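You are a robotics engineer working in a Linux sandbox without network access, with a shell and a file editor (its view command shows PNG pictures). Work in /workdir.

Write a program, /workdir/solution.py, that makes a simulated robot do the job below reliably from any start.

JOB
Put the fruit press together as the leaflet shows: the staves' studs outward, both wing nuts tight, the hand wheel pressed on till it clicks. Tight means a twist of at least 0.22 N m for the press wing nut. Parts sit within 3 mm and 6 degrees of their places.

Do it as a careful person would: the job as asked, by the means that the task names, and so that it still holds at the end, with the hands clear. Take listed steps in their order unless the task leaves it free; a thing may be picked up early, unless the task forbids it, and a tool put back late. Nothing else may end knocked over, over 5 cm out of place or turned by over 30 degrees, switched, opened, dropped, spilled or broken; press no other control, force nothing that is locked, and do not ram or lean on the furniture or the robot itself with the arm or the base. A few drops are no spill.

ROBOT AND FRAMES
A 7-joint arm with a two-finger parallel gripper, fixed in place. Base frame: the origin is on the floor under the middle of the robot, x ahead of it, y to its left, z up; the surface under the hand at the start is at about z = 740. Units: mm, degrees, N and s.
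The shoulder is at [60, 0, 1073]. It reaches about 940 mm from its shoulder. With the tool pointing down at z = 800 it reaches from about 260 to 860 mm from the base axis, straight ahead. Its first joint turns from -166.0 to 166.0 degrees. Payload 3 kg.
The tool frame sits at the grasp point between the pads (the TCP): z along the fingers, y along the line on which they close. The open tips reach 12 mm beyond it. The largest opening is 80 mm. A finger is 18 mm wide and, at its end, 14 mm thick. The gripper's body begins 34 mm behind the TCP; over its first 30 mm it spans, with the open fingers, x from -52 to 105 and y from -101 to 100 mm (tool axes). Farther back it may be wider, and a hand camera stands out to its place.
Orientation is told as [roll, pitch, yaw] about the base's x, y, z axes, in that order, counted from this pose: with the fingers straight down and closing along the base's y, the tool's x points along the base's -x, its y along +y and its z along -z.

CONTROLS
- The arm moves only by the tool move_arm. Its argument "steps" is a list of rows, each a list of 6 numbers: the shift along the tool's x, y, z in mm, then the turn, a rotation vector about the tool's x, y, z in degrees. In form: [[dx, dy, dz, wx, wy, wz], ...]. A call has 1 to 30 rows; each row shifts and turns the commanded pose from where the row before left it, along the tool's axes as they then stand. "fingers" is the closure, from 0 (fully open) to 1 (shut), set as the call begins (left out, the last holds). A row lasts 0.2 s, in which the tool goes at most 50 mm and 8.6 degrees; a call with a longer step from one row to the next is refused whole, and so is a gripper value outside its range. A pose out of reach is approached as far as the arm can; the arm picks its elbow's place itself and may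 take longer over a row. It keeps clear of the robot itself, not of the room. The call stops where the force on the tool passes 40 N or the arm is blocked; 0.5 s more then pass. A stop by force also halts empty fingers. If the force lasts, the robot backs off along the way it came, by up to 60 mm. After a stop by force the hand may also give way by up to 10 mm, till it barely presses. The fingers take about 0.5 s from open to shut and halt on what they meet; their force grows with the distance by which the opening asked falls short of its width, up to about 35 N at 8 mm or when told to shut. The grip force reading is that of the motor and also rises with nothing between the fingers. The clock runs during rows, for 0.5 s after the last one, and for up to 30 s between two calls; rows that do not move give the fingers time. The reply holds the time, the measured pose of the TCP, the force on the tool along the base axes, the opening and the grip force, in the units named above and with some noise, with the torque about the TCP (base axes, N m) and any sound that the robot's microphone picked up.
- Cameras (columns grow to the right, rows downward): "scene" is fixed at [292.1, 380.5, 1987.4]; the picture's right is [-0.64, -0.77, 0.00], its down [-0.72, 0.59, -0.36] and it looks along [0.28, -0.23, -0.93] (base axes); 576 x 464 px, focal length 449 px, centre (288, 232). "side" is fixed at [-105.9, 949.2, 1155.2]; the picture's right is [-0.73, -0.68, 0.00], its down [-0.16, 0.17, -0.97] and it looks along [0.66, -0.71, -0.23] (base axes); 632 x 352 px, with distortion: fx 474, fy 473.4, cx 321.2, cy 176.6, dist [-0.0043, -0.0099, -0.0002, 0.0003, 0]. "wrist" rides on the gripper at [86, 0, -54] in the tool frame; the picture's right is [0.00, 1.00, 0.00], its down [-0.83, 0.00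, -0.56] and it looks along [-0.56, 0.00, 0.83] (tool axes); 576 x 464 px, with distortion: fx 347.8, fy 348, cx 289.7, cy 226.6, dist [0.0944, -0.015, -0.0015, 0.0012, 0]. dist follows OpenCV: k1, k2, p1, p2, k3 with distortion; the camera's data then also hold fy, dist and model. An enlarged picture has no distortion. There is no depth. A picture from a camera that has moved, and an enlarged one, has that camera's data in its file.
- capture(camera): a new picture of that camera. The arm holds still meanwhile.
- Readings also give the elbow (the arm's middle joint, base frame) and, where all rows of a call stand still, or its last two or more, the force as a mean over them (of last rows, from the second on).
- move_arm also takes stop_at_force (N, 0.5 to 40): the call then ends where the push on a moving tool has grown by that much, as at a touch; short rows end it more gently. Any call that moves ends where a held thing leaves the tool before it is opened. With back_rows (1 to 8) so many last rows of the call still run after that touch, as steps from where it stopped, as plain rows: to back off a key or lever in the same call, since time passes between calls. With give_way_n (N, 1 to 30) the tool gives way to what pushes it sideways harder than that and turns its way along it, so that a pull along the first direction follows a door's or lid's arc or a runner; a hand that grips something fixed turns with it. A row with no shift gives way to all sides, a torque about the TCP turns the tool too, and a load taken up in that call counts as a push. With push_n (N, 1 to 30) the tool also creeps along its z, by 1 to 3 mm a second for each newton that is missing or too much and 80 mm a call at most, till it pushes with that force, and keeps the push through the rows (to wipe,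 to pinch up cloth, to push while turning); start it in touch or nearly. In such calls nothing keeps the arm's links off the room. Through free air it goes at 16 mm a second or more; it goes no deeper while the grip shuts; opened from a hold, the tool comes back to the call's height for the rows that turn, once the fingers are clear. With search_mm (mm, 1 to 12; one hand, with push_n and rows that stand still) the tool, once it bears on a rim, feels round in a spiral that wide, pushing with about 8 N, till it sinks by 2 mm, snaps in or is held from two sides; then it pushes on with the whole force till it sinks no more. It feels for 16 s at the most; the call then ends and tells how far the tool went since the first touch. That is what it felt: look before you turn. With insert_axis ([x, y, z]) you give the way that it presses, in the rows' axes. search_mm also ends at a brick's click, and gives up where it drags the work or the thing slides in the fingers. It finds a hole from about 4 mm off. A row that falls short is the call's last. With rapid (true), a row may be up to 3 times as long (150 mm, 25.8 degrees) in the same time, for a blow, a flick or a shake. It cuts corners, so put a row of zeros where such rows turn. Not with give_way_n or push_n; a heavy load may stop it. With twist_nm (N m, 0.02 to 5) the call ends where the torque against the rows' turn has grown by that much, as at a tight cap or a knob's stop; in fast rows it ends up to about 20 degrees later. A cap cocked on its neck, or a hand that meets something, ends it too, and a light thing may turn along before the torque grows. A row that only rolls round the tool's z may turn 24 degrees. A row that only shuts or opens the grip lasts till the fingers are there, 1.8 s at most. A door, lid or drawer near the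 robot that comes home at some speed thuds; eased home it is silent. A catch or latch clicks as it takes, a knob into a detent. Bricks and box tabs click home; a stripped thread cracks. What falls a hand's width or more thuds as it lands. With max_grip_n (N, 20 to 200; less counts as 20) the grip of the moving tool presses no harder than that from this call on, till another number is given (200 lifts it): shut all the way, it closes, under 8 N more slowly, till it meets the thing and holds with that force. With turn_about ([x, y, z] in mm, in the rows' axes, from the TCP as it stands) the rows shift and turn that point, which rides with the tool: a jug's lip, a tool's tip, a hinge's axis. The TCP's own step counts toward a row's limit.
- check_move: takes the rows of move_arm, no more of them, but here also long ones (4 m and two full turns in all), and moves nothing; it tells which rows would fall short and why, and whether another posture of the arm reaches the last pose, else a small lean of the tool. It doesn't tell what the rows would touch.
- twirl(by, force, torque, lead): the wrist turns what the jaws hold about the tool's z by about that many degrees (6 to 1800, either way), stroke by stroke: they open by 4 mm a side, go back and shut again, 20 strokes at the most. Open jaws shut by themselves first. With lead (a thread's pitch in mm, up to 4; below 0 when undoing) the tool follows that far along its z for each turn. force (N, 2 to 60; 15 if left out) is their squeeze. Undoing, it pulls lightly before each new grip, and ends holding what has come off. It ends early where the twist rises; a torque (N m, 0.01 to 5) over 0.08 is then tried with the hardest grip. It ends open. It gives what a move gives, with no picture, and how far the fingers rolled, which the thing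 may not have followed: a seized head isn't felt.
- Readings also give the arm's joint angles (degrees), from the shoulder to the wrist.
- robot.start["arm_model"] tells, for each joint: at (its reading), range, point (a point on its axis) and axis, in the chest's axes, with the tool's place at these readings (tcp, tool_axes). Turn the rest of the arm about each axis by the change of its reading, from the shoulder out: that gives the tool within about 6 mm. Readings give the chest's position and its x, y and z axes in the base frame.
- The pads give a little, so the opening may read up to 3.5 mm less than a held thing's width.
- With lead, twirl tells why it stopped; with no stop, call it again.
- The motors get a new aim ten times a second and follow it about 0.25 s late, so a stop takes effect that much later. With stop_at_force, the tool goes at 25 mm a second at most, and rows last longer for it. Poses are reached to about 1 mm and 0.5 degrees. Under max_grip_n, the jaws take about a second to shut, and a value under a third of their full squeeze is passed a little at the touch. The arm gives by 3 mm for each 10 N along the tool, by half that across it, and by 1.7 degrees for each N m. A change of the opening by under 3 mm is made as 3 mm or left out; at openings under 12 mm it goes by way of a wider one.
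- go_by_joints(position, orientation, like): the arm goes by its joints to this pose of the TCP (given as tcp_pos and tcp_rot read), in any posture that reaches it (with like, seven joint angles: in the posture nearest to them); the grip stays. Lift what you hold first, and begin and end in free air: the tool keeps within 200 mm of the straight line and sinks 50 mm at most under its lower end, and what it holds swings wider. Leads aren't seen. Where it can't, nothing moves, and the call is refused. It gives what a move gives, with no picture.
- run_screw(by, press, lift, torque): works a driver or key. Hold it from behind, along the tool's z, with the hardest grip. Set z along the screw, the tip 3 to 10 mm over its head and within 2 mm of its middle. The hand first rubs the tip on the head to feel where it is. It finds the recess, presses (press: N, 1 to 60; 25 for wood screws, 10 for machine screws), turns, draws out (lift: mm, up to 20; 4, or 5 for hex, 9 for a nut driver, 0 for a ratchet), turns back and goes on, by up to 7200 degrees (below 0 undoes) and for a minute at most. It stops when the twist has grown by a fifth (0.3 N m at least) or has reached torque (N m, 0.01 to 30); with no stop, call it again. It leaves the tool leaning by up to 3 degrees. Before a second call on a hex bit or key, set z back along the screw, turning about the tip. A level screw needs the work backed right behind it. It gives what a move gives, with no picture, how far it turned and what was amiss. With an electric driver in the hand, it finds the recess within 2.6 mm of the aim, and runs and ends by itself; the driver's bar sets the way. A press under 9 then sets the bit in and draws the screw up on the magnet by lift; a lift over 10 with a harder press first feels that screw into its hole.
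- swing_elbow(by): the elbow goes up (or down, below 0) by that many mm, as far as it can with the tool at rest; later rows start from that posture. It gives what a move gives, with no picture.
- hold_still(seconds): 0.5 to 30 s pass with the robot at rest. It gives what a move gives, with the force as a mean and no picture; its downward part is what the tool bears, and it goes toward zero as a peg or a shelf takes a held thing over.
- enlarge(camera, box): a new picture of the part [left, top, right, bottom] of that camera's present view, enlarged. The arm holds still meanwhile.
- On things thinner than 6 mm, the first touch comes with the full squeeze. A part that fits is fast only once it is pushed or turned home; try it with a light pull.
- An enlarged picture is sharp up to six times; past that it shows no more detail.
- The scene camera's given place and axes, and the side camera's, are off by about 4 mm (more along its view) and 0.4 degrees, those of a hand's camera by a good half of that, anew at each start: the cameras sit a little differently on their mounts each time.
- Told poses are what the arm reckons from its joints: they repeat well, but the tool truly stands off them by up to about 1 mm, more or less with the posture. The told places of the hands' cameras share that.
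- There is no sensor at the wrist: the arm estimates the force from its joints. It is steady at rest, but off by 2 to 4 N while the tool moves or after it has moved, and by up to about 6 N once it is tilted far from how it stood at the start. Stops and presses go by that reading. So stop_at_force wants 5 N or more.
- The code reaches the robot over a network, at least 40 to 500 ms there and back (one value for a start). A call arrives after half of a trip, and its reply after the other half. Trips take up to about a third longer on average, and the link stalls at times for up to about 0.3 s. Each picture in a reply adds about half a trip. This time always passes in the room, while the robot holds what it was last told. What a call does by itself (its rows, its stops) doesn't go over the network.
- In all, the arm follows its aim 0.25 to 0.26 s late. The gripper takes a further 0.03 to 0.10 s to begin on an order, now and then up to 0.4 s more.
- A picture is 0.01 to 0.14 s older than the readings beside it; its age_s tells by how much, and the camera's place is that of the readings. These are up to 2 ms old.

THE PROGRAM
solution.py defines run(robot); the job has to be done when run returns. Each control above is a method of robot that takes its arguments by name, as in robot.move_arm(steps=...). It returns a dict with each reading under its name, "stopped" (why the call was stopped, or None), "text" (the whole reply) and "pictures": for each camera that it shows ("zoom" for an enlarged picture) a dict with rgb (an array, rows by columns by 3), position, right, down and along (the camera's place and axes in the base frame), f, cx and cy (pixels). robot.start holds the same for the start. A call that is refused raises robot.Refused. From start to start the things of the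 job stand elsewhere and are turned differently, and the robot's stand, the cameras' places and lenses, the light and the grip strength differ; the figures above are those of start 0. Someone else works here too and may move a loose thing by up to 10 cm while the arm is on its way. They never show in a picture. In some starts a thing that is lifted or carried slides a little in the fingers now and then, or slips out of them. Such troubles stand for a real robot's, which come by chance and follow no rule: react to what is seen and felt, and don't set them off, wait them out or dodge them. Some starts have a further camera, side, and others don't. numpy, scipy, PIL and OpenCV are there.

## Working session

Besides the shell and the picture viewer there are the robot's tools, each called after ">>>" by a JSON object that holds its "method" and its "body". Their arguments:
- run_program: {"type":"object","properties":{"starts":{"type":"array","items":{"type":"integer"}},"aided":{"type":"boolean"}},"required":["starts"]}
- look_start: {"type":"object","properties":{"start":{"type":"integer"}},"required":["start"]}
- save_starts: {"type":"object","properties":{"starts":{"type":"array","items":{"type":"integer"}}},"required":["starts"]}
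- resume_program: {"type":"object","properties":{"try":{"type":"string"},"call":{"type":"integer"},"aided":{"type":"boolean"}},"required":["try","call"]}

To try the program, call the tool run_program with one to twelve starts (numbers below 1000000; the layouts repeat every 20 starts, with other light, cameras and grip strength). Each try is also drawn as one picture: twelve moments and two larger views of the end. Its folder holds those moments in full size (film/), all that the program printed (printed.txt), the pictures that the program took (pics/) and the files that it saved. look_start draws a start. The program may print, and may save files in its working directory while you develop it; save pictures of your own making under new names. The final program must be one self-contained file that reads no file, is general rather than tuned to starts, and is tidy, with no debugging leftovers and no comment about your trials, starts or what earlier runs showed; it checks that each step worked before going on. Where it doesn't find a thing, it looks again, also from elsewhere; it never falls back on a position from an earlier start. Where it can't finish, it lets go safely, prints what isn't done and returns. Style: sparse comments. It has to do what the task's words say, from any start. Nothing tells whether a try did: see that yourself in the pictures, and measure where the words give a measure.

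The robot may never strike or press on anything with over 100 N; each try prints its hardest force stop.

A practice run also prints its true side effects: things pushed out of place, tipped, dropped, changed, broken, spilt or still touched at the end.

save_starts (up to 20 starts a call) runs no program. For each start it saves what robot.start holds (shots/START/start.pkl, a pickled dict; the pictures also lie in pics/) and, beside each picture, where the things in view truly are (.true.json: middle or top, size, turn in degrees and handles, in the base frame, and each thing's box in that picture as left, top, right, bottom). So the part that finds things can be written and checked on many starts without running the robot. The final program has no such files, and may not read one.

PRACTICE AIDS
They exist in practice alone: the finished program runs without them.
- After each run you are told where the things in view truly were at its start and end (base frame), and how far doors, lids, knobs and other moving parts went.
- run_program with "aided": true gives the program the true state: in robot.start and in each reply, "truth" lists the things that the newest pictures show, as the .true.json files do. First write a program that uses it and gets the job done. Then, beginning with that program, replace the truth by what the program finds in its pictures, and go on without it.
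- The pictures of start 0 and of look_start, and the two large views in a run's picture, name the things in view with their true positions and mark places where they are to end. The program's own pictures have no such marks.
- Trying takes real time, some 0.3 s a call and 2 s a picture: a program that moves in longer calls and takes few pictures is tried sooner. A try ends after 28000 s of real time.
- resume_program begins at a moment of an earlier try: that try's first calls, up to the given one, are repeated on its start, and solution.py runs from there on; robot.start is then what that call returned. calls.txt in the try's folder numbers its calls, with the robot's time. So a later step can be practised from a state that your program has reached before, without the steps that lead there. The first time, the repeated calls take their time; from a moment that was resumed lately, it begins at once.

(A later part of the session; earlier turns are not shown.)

View /tmp/a.png

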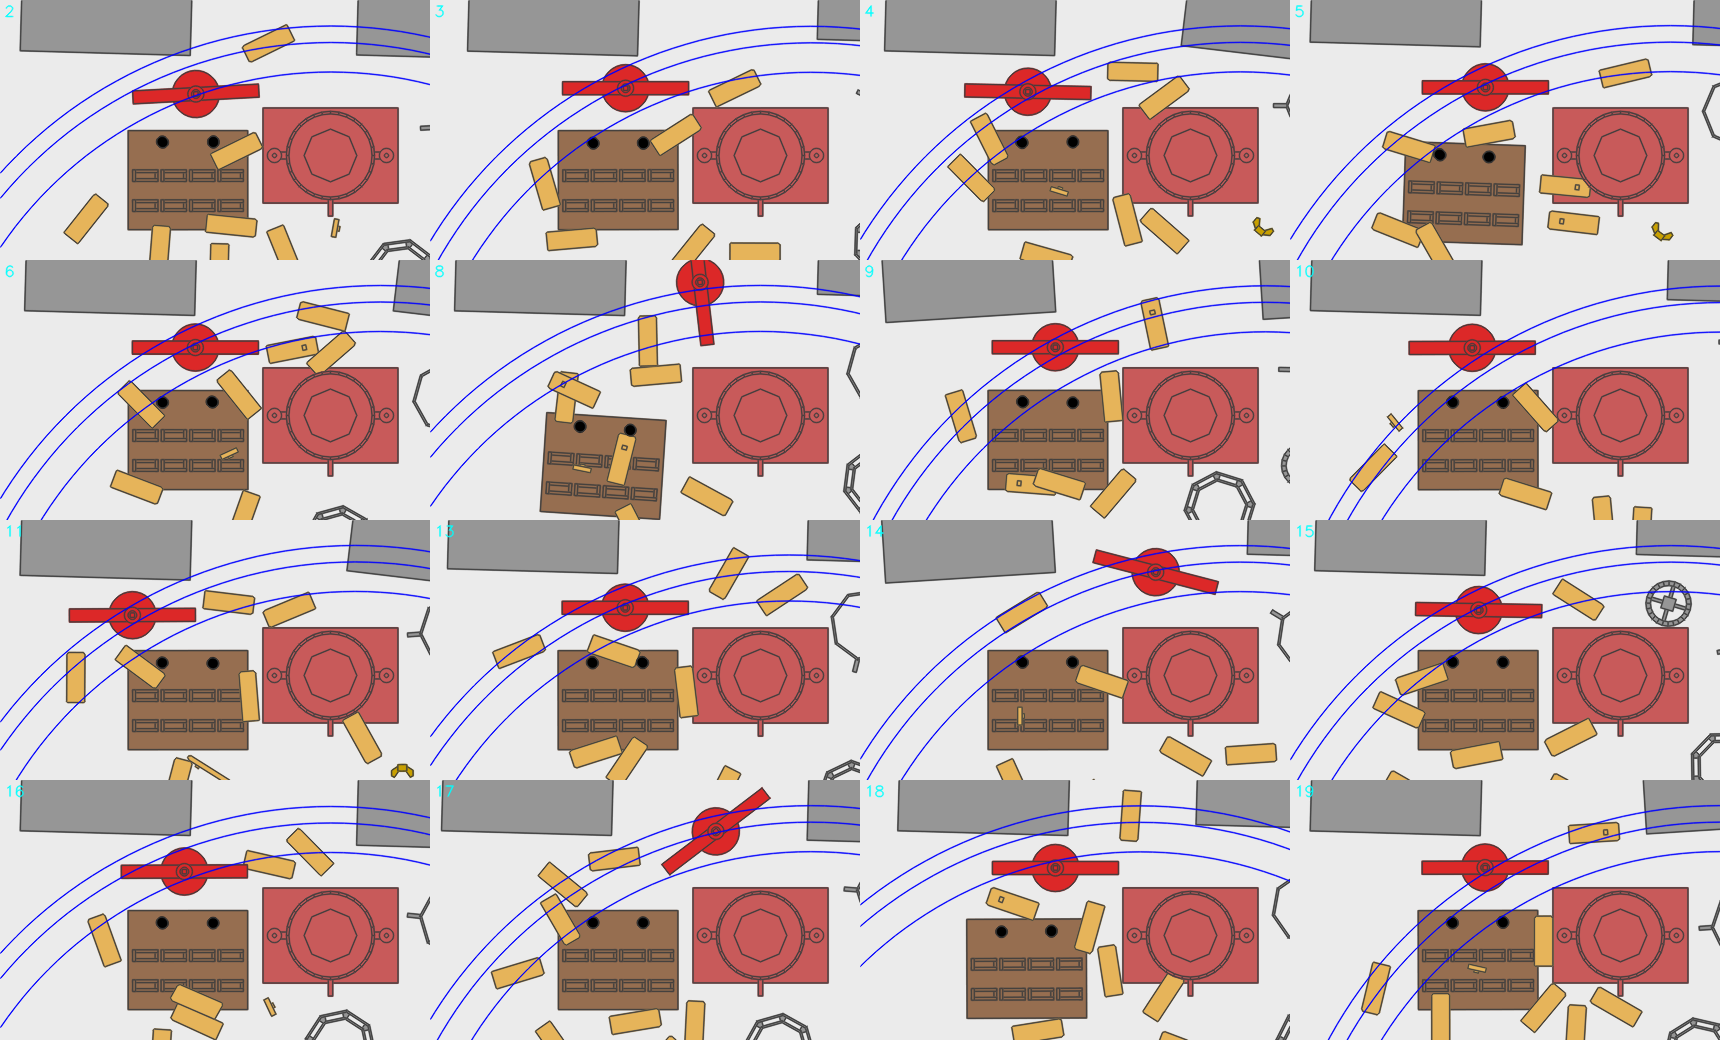

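```bash
cd /workdir; wc -l dev/p*.py; cat dev/p6_plan.py
```

```text
   87 dev/p1_geom.py
   48 dev/p2_parts.py
  133 dev/p2_shape.py
  151 dev/p3_arm.py
  253 dev/p4_view.py
  149 dev/p5_world.py
  357 dev/p6_plan.py
  447 dev/p7_job.py
    6 dev/pp.py
   11 dev/pp2.py
 1642 total
# ---------------------------------------------------------------- grips and free ways

PLAY = 5.5
FINGER_POINTS = np.vstack([Shape(hand(0)[:1], step=4).cloud, hand(0)[0]])
BODY_POINTS = np.vstack([Shape([s], step=7).cloud for s in hand(0)[2:5]])
FLANGE_POINTS = Shape(hand(0)[5:], step=12).cloud
BALL_POINTS = np.vstack([circle(r, z, n) for r, z, n in ((0, -62, 1), (18, -59, 6), (34, -52, 12), (48, -39, 16), (58, -22, 20), (62, 0, 22))])
PAD_POINTS = np.array([(x, 0, z) for x in np.arange(-8.25, 9, 1.5) for z in np.arange(-7.25, 12, 1.5)])


def finger_points(*openings):
    one = np.vstack([FINGER_POINTS + Y * opening / 2 for opening in openings])
    return np.vstack([one, one * (1, -1, 1)])


def carry(poses, points):
    return np.float32(points) @ np.float32(poses[:, :3, :3].transpose(0, 2, 1)) + np.float32(poses[:, None, :3, 3])


def aimed(eye, target, spin):
    z = unit(target - eye)
    x = unit(np.cross(toward(spin), z))
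    return pose(eye, np.column_stack([x, np.cross(z, x), z]))


def slant_cost(tools):
    return (np.degrees(np.arccos(np.clip(-tools[..., 2, 2], -1, 1))) / 48) ** 3


class Grip:
    """The tool's pose on a part. Only final grips may set it into the press; some can only drag it."""

    def __init__(self, G, width, cost, final, lifts):
        self.G, self.width, self.cost, self.final, self.lifts = G, width, cost, final, lifts
        self.opening = max(width + 2 * PLAY, 16)


def pinches(shape, width, axis, side, spots, leans, turns=1, final=False, lifts=True, cost=0.0):
    """Grips that close along axis and come from side, leaning about the axis, the fingers' lowest corner level with a spot."""
    grips, axis, side = [], np.array(axis, float), np.array(side, float)
    for spot, lean, flip in itertools.product(spots, leans, (1, -1)):
        z = rot(axis * lean) @ -side
        R = np.column_stack([np.cross(axis * flip, z), axis * flip, z])
        corner = R @ (-9 * np.sign(np.round(R[:, 0] @ side, 6)), 0, 12)
        G = pose(spot - 0.55 * corner - 0.45 * side * (corner @ side), R)
        pads = [within(shape.solids, apply(G, PAD_POINTS + Y * s * (width / 2 - 0.3) + off)).sum() * 2.25 for s in (1, -1) for off in (X * 2, X * -2, Z * -2)]
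        if min(pads) > 8 and not within(shape.solids, apply(G, finger_points(width + 0.8)[::2])).any():
            unseen = apply(inv(G), shape.centre)[0] > 60
            grips += [Grip(turn(Z * 360 * k / turns) @ G, width, cost + 120 / min(pads) + 3 * unseen, final, lifts) for k in range(turns)]
    return grips


def all_grips():
    leans, few = range(-60, 61, 10), range(-40, 41, 10)
    out = toward(22.5)
    return {
        stave: [g for s in (1, -1) for g in
                pinches(STAVE, 36, X, Y * s, [(0, -s * y, z) for y in (0.5, 3, 5.5) for z in (10, 22, 36, 50, 64, 76, 88)], leans)
                + pinches(STAVE, 9, Y, X * s, [(-s * 2, 0, z) for z in (15, 35, 55, 87)], leans)
                + pinches(STAVE, 36, X, Z * s, [(0, 0, 50 + s * 32)], leans)]
        + pinches(STAVE, 9, Y, Z, [(0, 0, 79.5)], few, final=True),
        nut: [g for s in (1, -1) for g in pinches(NUT, 43, X, Y * s, [(0, -s * y, z) for y in (5.5, 7.7) for z in (12, 15, 18)], range(-55, 56, 5))]
        + pinches(NUT, 43, X, Z, [(0, 0, 13.5)], [0], final=True),
        ring: pinches(RING, 16.85, out, Z, [57.2 * out + Z * 12.5], few, 8, True),
        hoop: pinches(HOOP, 7.6, Y, Z, [(83, 0, 2.5)], few, 2, True) + pinches(HOOP, 3.8, out, Z, [64.4 * out + Z * 3], few, 8, cost=1),
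        sleeve: pinches(SLEEVE, 22, X, Z, [(0, 0, 116)], range(0, 41, 10), 24, True)
        + pinches(SLEEVE, 22, X, Z, [(0, 0, 105)], range(0, 51, 10), 24, cost=1)
        + pinches(SLEEVE, 22, X, Y, [(0, -8, z) for z in (65, 85, 105)], range(-50, 51, 25), 24, cost=1),
        yoke: pinches(YOKE, 9, X, Z, [(0, 0, 82.5)], range(-50, 51, 10), 2, True)
        + pinches(YOKE, 9, Y, Z, [(0, 0, 82.5)], range(-50, 51, 10), 2, True, cost=2)
        + pinches(YOKE, 26, Y, Z, [(x, 0, 24) for x in (70, 95, 118)], leans, 2, lifts=False),
        wheel: pinches(WHEEL, 24.6, X, Z, [(0, 0, 9)], few, 4, True)
        + pinches(WHEEL, 9, unit(X + Y), Z, [40.3 * unit(X + Y) + Z * 1.5], few, 4, cost=1),
    }


class Relief:
    """The height of everything on the table, on a grid."""
    CELL = 1.5

    def __init__(self, world, *leave):
        centres = np.array([t.centre[:2] for t in world.things])
        self.low = centres.min(0) - 300
        self.maps = {0: np.full(((np.ptp(centres, axis=0) + 600) / self.CELL).astype(int), world.table, np.float32)}
        for thing in world.things:
            for solid in thing.shape.solids if thing not in leave else ():
                self.stamp(solid, thing.T, 14 if thing.kind in (leaflet, basket) else 0)

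    def stamp(self, solid, T, pad):
        corners = apply(T, solid.corners)[:, :2] - self.low
        (i0, j0), (i1, j1) = (np.int32((corners.min(0) - pad) / self.CELL), np.int32((corners.max(0) + pad) / self.CELL) + 2)
        x, y = (self.low[k] + self.CELL * np.arange(*ends) for k, ends in enumerate(((i0, i1), (j0, j1))))
        top, bottom = np.full((len(x), len(y)), np.inf), np.full((len(x), len(y)), -np.inf)
        for a, b, c, d in solid.planes @ inv(T):
            z = -(a * x[:, None] + b * y + d - pad) / (c if abs(c) > 1e-6 else 1e-6)
            top, bottom = (np.minimum(top, z), bottom) if c > -1e-6 else (top, np.maximum(bottom, z))
        patch = self.maps[0][i0:i1, j0:j1]
        np.maximum(patch, np.where(top > bottom, top, -np.inf), out=patch, casting="unsafe")

    def above(self, points, margin):
        """How high points are over the highest thing within a margin of them."""
        n = round(margin / self.CELL)
        if n not in self.maps:
            self.maps[n] = cv2.dilate(self.maps[0], cv2.getStructuringElement(cv2.MORPH_ELLIPSE if 1 < n < 9 else cv2.MORPH_RECT, (2 * n + 1,) * 2))
        i, j = (np.clip((points[..., k] - self.low[k]) / self.CELL + 0.5, 0, self.maps[0].shape[k] - 1).astype(int) for k in (0, 1))
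        return points[..., 2] - self.maps[n][i, j]

    def gaps(self, poses, points, *margins):
        """Per margin and pose, the least height of points that ride with the pose."""
        chunks = (carry(poses[i:i + 60], points) for i in range(0, len(poses), 60))
        return np.hstack([[self.above(chunk, m).min(1) for m in margins] for chunk in chunks])


class Move:
    """A grip, where the tool takes the part, and the pose that the part is brought to."""

    def __init__(self, grip, tool, q, cost, way_out):
        self.grip, self.tool, self.q, self.cost, self.way_out = grip, tool, q, cost, way_out
        self.goal = self.goal_q = None


class Planner:
    def __init__(self, world, arm):
        self.world, self.arm, self.kin = world, arm, arm.kin
        self.grips = all_grips()

    def arm_clear(self, relief, tools, q, margin):
        balls = (self.kin.balls(q)[:, :, None] + BALL_POINTS).reshape(len(q), -1, 3)
        return np.minimum(relief.above(balls, margin).min(1), relief.gaps(tools, FLANGE_POINTS, margin)[0]) > 0.75 * margin

    def costs(self, relief, tools, openings):
        """A cost for the cramp at each tool pose, infinite where it can't be taken, and the postures."""
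        tools = np.reshape(tools, (-1, 4, 4))
        cost, q = np.where(tools[:, 2, 2] < -0.3, 0.0, np.inf), np.zeros((len(tools), 7))
        groups = [(finger_points(o), np.isclose(openings, o), 1.5, 0.8, 4.5) for o in np.unique(openings)]
        for points, chosen, margin, height, wide in groups + [(BODY_POINTS, True, 4.5, 2.5, 12)]:
            index = np.flatnonzero(np.isfinite(cost) & chosen)
            if len(index):
                tight, loose = relief.gaps(tools[index], points, margin, wide)
                cost[index] += np.where(tight < height, np.inf, 2.0 * (loose < height) + 0.6 * np.maximum(0, 2.5 * height - tight))
        index = np.flatnonzero(np.isfinite(cost))
        if len(index):
            q[index], ok = self.kin.posture(tools[index])
            ok &= self.arm_clear(relief, tools[index], q[index], 12)
            strain = np.maximum(0, 45 - q[index, 3]) / 8 + np.maximum(0, 20 - self.kin.room(q[index])) / 8
            cost[index] += np.where(ok, strain + slant_cost(tools[index]), np.inf)
        return cost, q

    def way_out(self, thing, relief):
        """The level shift that frees a thing from what lies over it: zero if nothing does, None if there is no way."""
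        points = apply(thing.T, thing.shape.cloud)
        points = points[points[:, 2] > np.percentile(points[:, 2], 20)]
        if (relief.above(points, 0) < -6).sum() <= 2:
            return np.zeros(3)
        cover = [t for t in self.world.around(thing.centre, thing.shape.radius, thing) if t.kind is thing.kind]
        if any((Relief(self.world, *[t for t in self.world.things if t is not other]).above(points, 0) < -6).sum() > 2 for other in cover):
            return None
        for distance, angle in itertools.product((20, 40, 60, 80), range(0, 360, 15)):
            shift = toward(angle) * distance
            if relief.above(points + shift, 3).min() > -3 and not any(self.bumps(thing, shift * s) for s in (0.3, 0.6)):
                return shift

    def bumps(self, thing, shift):
        points = apply(thing.T, thing.shape.cloud) + shift + Z
        return any(within(t.shape.solids, apply(inv(t.T), points), 1.5).any() for t in self.world.around(thing.centre, 150, thing))

    def takes(self, thing):
        """The ways to take hold of a thing where it lies, cheapest first."""
        relief, others = Relief(self.world), Relief(self.world, thing)
        way_out = self.way_out(thing, others)
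        if way_out is None:
            return []
        grips, tools, extra = [], [], []
        for grip in self.grips[thing.kind]:
            tool = thing.T @ grip.G
            slope = np.degrees(np.arcsin(tool[2, 1]))
            if tool[2, 2] < -0.3 and abs(slope) < 35:
                grips, tools, extra = grips + [grip], tools + [tool], extra + [grip.cost]
                if abs(slope) > 3 and not grip.final:
                    pivot = apply(tool, (0, -np.sign(slope) * grip.width / 2, 9))
                    level = pose(pivot, align(tool[:3, 1], tool[:3, 1] * (1, 1, 0))) @ pose(-pivot) @ tool
                    grips, tools, extra = grips + [grip], tools + [level], extra + [grip.cost + 0.5 + abs(slope) / 8]
        if not grips:
            return []
        cost, q = self.costs(relief, tools, [g.opening for g in grips])
        cost += extra + np.abs(q - self.arm.q).max(1) / 80
        for failed in thing.failed:
            cost += [6 / (1 + norm(np.divide(gap(failed, tool), (15, 15))) ** 2) for tool in tools]
        moves = []
        for i in np.argsort(cost)[:np.isfinite(cost).sum()]:
            if others.gaps(tools[i][None], finger_points(grips[i].width + 2), 0)[0, 0] > 0.3:
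                moves.append(Move(grips[i], tools[i], q[i], cost[i], way_out))
        return moves

    def retake(self, thing, move, before):
        """The move's tool pose now that the thing is better known, or None if the move no longer fits."""
        shift, swing = gap(thing.T @ pose(thing.shape.centre), before @ pose(thing.shape.centre))
        if shift > 12 or swing > 12 and thing.kind is not sleeve:
            return None
        spot = apply(move.tool, Z * 5)
        tool = moved(move.tool, apply(thing.T @ inv(before), spot) - spot) if thing.kind is sleeve else thing.T @ inv(before) @ move.tool
        tools = np.array([moved(tool, Z * lift) for lift in (0, 0.7, 1.4, 2.1)])
        cost = self.costs(Relief(self.world), tools, [move.grip.opening] * 4)[0]
        return tools[np.isfinite(cost).argmax()] if np.isfinite(cost).any() else None

    def effort(self, thing):
        return min([m.cost + 4 * (not m.grip.final) for m in self.takes(thing)], default=99) - 3 * thing.known + 2 * len(thing.failed)

    def hindrances(self, thing):
        """The loose neighbours of a thing, those that are most in the way first."""
        near, everything, freed = self.world.around(thing.centre, 130, thing), self.world.things, {}
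        for other in [t for t in near if t.kind in LOOSE and not t.placed]:
            self.world.things = [t for t in everything if t is not other]
            freed[other] = len(self.takes(thing)) - norm(other.centre - thing.centre) / 1000
        self.world.things = everything
        return sorted(freed, key=freed.get, reverse=True)

    def relay(self, thing, moves):
        """A move that sets the thing upright at a free place, or else one that at least gets it there."""
        spots = self.free_spots(thing, 3)
        leans = (0, 12, -12, 22, -22) if thing.kind is nut else (0,)
        options = [[(turn(X * lean), abs(lean) / 10) for lean in leans]]
        if min((norm(spot - thing.centre * (1, 1, 0) - Z * self.world.table) for spot, _ in spots), default=0) > 40:
            options.append([(pose(R=thing.T[:3, :3]), 0)])
        for rests in options:
            goals, extra = [], []
            for (rest, price), (spot, cost), yaw in itertools.product(rests, spots, range(0, 360, 45)):
                lift = -apply(rest, thing.shape.centre) * (1, 1, 0) - Z * apply(rest, thing.shape.hull.corners)[:, 2].min()
                goals, extra = goals + [flat(*spot, yaw) @ moved(rest, lift)], extra + [price + cost]
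            if goals and (move := self.bring(thing, moves, goals, np.array(extra))):
                return move

    def touches(self, thing):
        """Tool poses in which the shut fingertips rest on a thing, with their costs."""
        own, tips = Relief(self.world, *[t for t in self.world.things if t is not thing]), finger_points(0)
        spots = apply(thing.T, [(x, 0, z) for x in (0, -11, 11) for z in (50, 30, 70, 12, 88)]) if thing.kind is stave else [thing.centre]
        out, tools, extra = heading(thing.centre - self.kin.shoulder), [], []
        for lean, side, spin in itertools.product((0, 12, 24, 36, 46), (0, 45, -45, 90, -90, 180), range(0, 360, 90)):
            R = rot(Z * (out + side)) @ rot(Y * -lean) @ rot(Z * spin) @ DOWN
            heights = tips @ R[2]
            toe = R @ tips[heights < heights.min() + 0.3].mean(0)
            tools += [pose(spot - toe, R) for spot in spots]
            extra += [norm(spot - thing.centre) / 15 for spot in spots]
        tools = np.array(tools)
        tools[:, 2, 3] -= own.gaps(tools, tips, 0)[0]
        cost, q = self.costs(Relief(self.world, thing), tools, [0] * len(tools))
        return [Move(None, tools[i], q[i], cost[i] + extra[i], None) for i in np.flatnonzero(np.isfinite(cost))]

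    def drag(self, thing, moves):
        """A move that slides a thing, gripped or under the fingertips, to where it is easier to take."""
        if not moves and thing.kind in (stave, nut) and thing.centre[2] < self.world.table + 40:
            moves = self.touches(thing)
        moves = sorted(moves, key=lambda m: m.cost)[:60]
        start, relief, shifts = thing.T, Relief(self.world, thing), []
        for angle in range(0, 360, 20) if moves else ():
            free = next((d for d in range(5, 126, 10) if self.bumps(thing, toward(angle) * d)), 135) - 10
            shifts += [toward(angle) * d for d in (35, 70, 110) if d <= free]
        best = None
        for shift in shifts:
            cost = np.array([m.cost for m in moves]) + norm(shift) / 60
            for share in (1, 0.66, 0.33):
                cost += self.costs(relief, [moved(m.tool, shift * share) for m in moves], [m.grip.width if m.grip else 0 for m in moves])[0] / 6
            if np.isfinite(cost.min()):
                thing.T = moved(start, shift)
                later = [m.cost for m in self.takes(thing) if m.grip.lifts]
                thing.T = start
                total = cost.min() + (min(later) - np.log(len(later)) if later else 12 + (shift @ unit(thing.centre - self.kin.shoulder)) / 20)
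                if best is None or total < best[0]:
                    best = total, moves[cost.argmin()], shift
        if best:
            best[1].cost, best[1].way_out = best[0], best[2]
            return best[1]

    def bring(self, thing, moves, goals, extra=0.0, hover=40.0):
        """The cheapest of the moves that can set the thing at one of the goals."""
        relief, goals = Relief(self.world, thing), np.array(goals)
        moves = [m for m in moves if m.grip.lifts and ((goals @ m.grip.G)[:, 2, 2] < -0.3).any()]
        moves.sort(key=lambda m: m.cost + slant_cost(goals @ m.grip.G).min())
        batch = max(1, 400 // len(goals))
        for first in range(0, min(len(moves), 12 * batch), batch):
            some = moves[first:first + batch]
            tools = np.concatenate([goals @ m.grip.G for m in some])
            cost, q = self.costs(relief, tools, np.repeat([m.grip.opening for m in some], len(goals)))
            cost += np.concatenate([m.cost + extra + np.abs(q[k * len(goals):(k + 1) * len(goals)] - m.q).max(1) / 80 for k, m in enumerate(some)])
            for i in np.argsort(cost)[:min(12, np.isfinite(cost).sum())]:
                move = some[i // len(goals)]
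                rises = [(move.q, moved(move.tool, move.way_out + Z * 45)), (q[i], moved(tools[i], Z * hover))]
                if all(self.kin.track(start, [end] * 2) is not None for start, end in rises):
                    move.goal, move.goal_q, move.cost = goals[i % len(goals)], q[i], cost[i]
                    return move

    def free_spots(self, thing, count):
        """Clear places on the table, among the things and within easy reach."""
        relief, base = Relief(self.world, thing), self.world.all(press)[0].T
        spots = np.array([self.kin.shoulder * (1, 1, 0) + toward(a) * r + Z * self.world.table for a in range(-120, 121, 3) for r in range(380, 690, 30)])
        spots = spots[(spots[:, :2] @ self.world.bounds[:, :2].T + self.world.bounds[:, 2]).max(1) < 0]
        room = sum(15 * (relief.above(spots, m) > -1) for m in range(15, 136, 15))
        tall = sum(relief.above(spots, m) < -60 for m in (120, 150))
        cost = (np.maximum(0, thing.shape.radius + 55 - room) / 8 + tall + np.abs(norm(spots - self.kin.shoulder * (1, 1, 0) - Z * self.world.table) - 520) / 100
                + (norm(spots - thing.centre) + norm(spots - base[:3, 3])) / 400)
        cost[room < thing.shape.radius] = np.inf
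        chosen = []
        while len(chosen) < count and np.isfinite(cost.min()):
            chosen.append((spots[cost.argmin()], cost.min()))
            cost[norm(spots - chosen[-1][0]) < 90] = np.inf
        return chosen

    def viewpoint(self, thing, distance, mount, wish=Z):
        """A tool pose and posture from which the camera sees a thing, from as near the wished side as the room allows."""
        relief, points = Relief(self.world), apply(thing.T, thing.shape.cloud[::1 + len(thing.shape.cloud) // 60])
        screens, tools, extra = self.world.screens(thing.centre, thing), [], []
        for side in [Z] + [rot(Z * a) @ rot(Y * lean) @ Z for lean in (18, 36) for a in range(0, 360, 45)]:
            for far in (1, 1.4):
                eye = thing.centre + side * distance * far
                hidden = np.any([shape.hides(T, points, eye) for shape, T in screens] + [points[:, 0] * 0], axis=0).mean()
                tools += [aimed(eye, thing.centre, spin) @ inv(mount) for spin in range(0, 360, 45)]
                extra += [angle_between(side, wish) / 18 + 10 * hidden + 6 * (far - 1)] * 8
        tools = np.array(tools)
        cost, q = self.costs(relief, tools, [40] * len(tools))
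        cost += extra + np.abs(q - self.arm.q).max(1) / 50
        cost[relief.gaps(tools, np.vstack([finger_points(0, 80)[::5], BODY_POINTS[::5]]), 27)[0] < 30] = np.inf
        if not np.isfinite(cost.min()):
            raise Blocked(f"the {thing.kind.name} can't be looked at")
        return tools[cost.argmin()], q[cost.argmin()]

    def route(self, goal, q_goal, riders, relief):
        """The way to a goal: poses up and then across by the joints, the posture there, and poses straight down."""
        start, q_start = self.arm.pose, self.arm.q
        points = np.vstack([riders, BODY_POINTS[::2]])
        for level in np.arange(0, 420, 35) + min(start[2, 3], goal[2, 3]):
            (up, q_up), (down, q_down) = (self.rise(T, q, level) for T, q in ((start, q_start), (goal, q_goal)))
            tools = self.kin.forward(np.linspace(q_up, q_down, 60))[0]
            steps = np.cumsum([0] + [max(d / 44, a / 7.6) for d, a in map(gap, tools, tools[1:])])
            shares = np.interp(np.linspace(0, steps[-1], int(steps[-1]) + 2), steps, np.linspace(0, 1, 60))
            qs = q_up + np.outer(shares, q_down - q_up)
            across = self.kin.forward(qs)[0]
            slanted = [T for leg in (up, down) for T in leg if norm(T[:2, 3] - leg[0][:2, 3]) > 1]
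            if relief.gaps(np.concatenate([across, np.reshape(slanted, (-1, 4, 4))]), points, 22)[0].min() > 16 and self.arm_clear(relief, across, qs, 22).all():
                return up + up[1:][-1:] + list(across[1:-1]) + down[-1:], q_down, down[::-1]
        raise Blocked("there is no free way")

    def rise(self, T, q, level):
        """Poses from T up to a level, drawing in where the arm runs out of length, and the last posture."""
        path, q = [T], self.kin.solve(q[None], T[None], 8)[0][0]
        while path[-1][2, 3] < level - 3:
            inward = unit((self.kin.shoulder - path[-1][:3, 3]) * (1, 1, 0))
            for draw in (0, 12, 30):
                ahead = moved(path[-1], Z * min(35, level - path[-1][2, 3]) + inward * draw)
                found = self.kin.track(q, [ahead])
                if found is not None and (found[0, 3] > min(q[3], 36) or draw == 30):
                    break
            if found is None:
                break
            path, q = path + [ahead], found[0]
        return path, q
```

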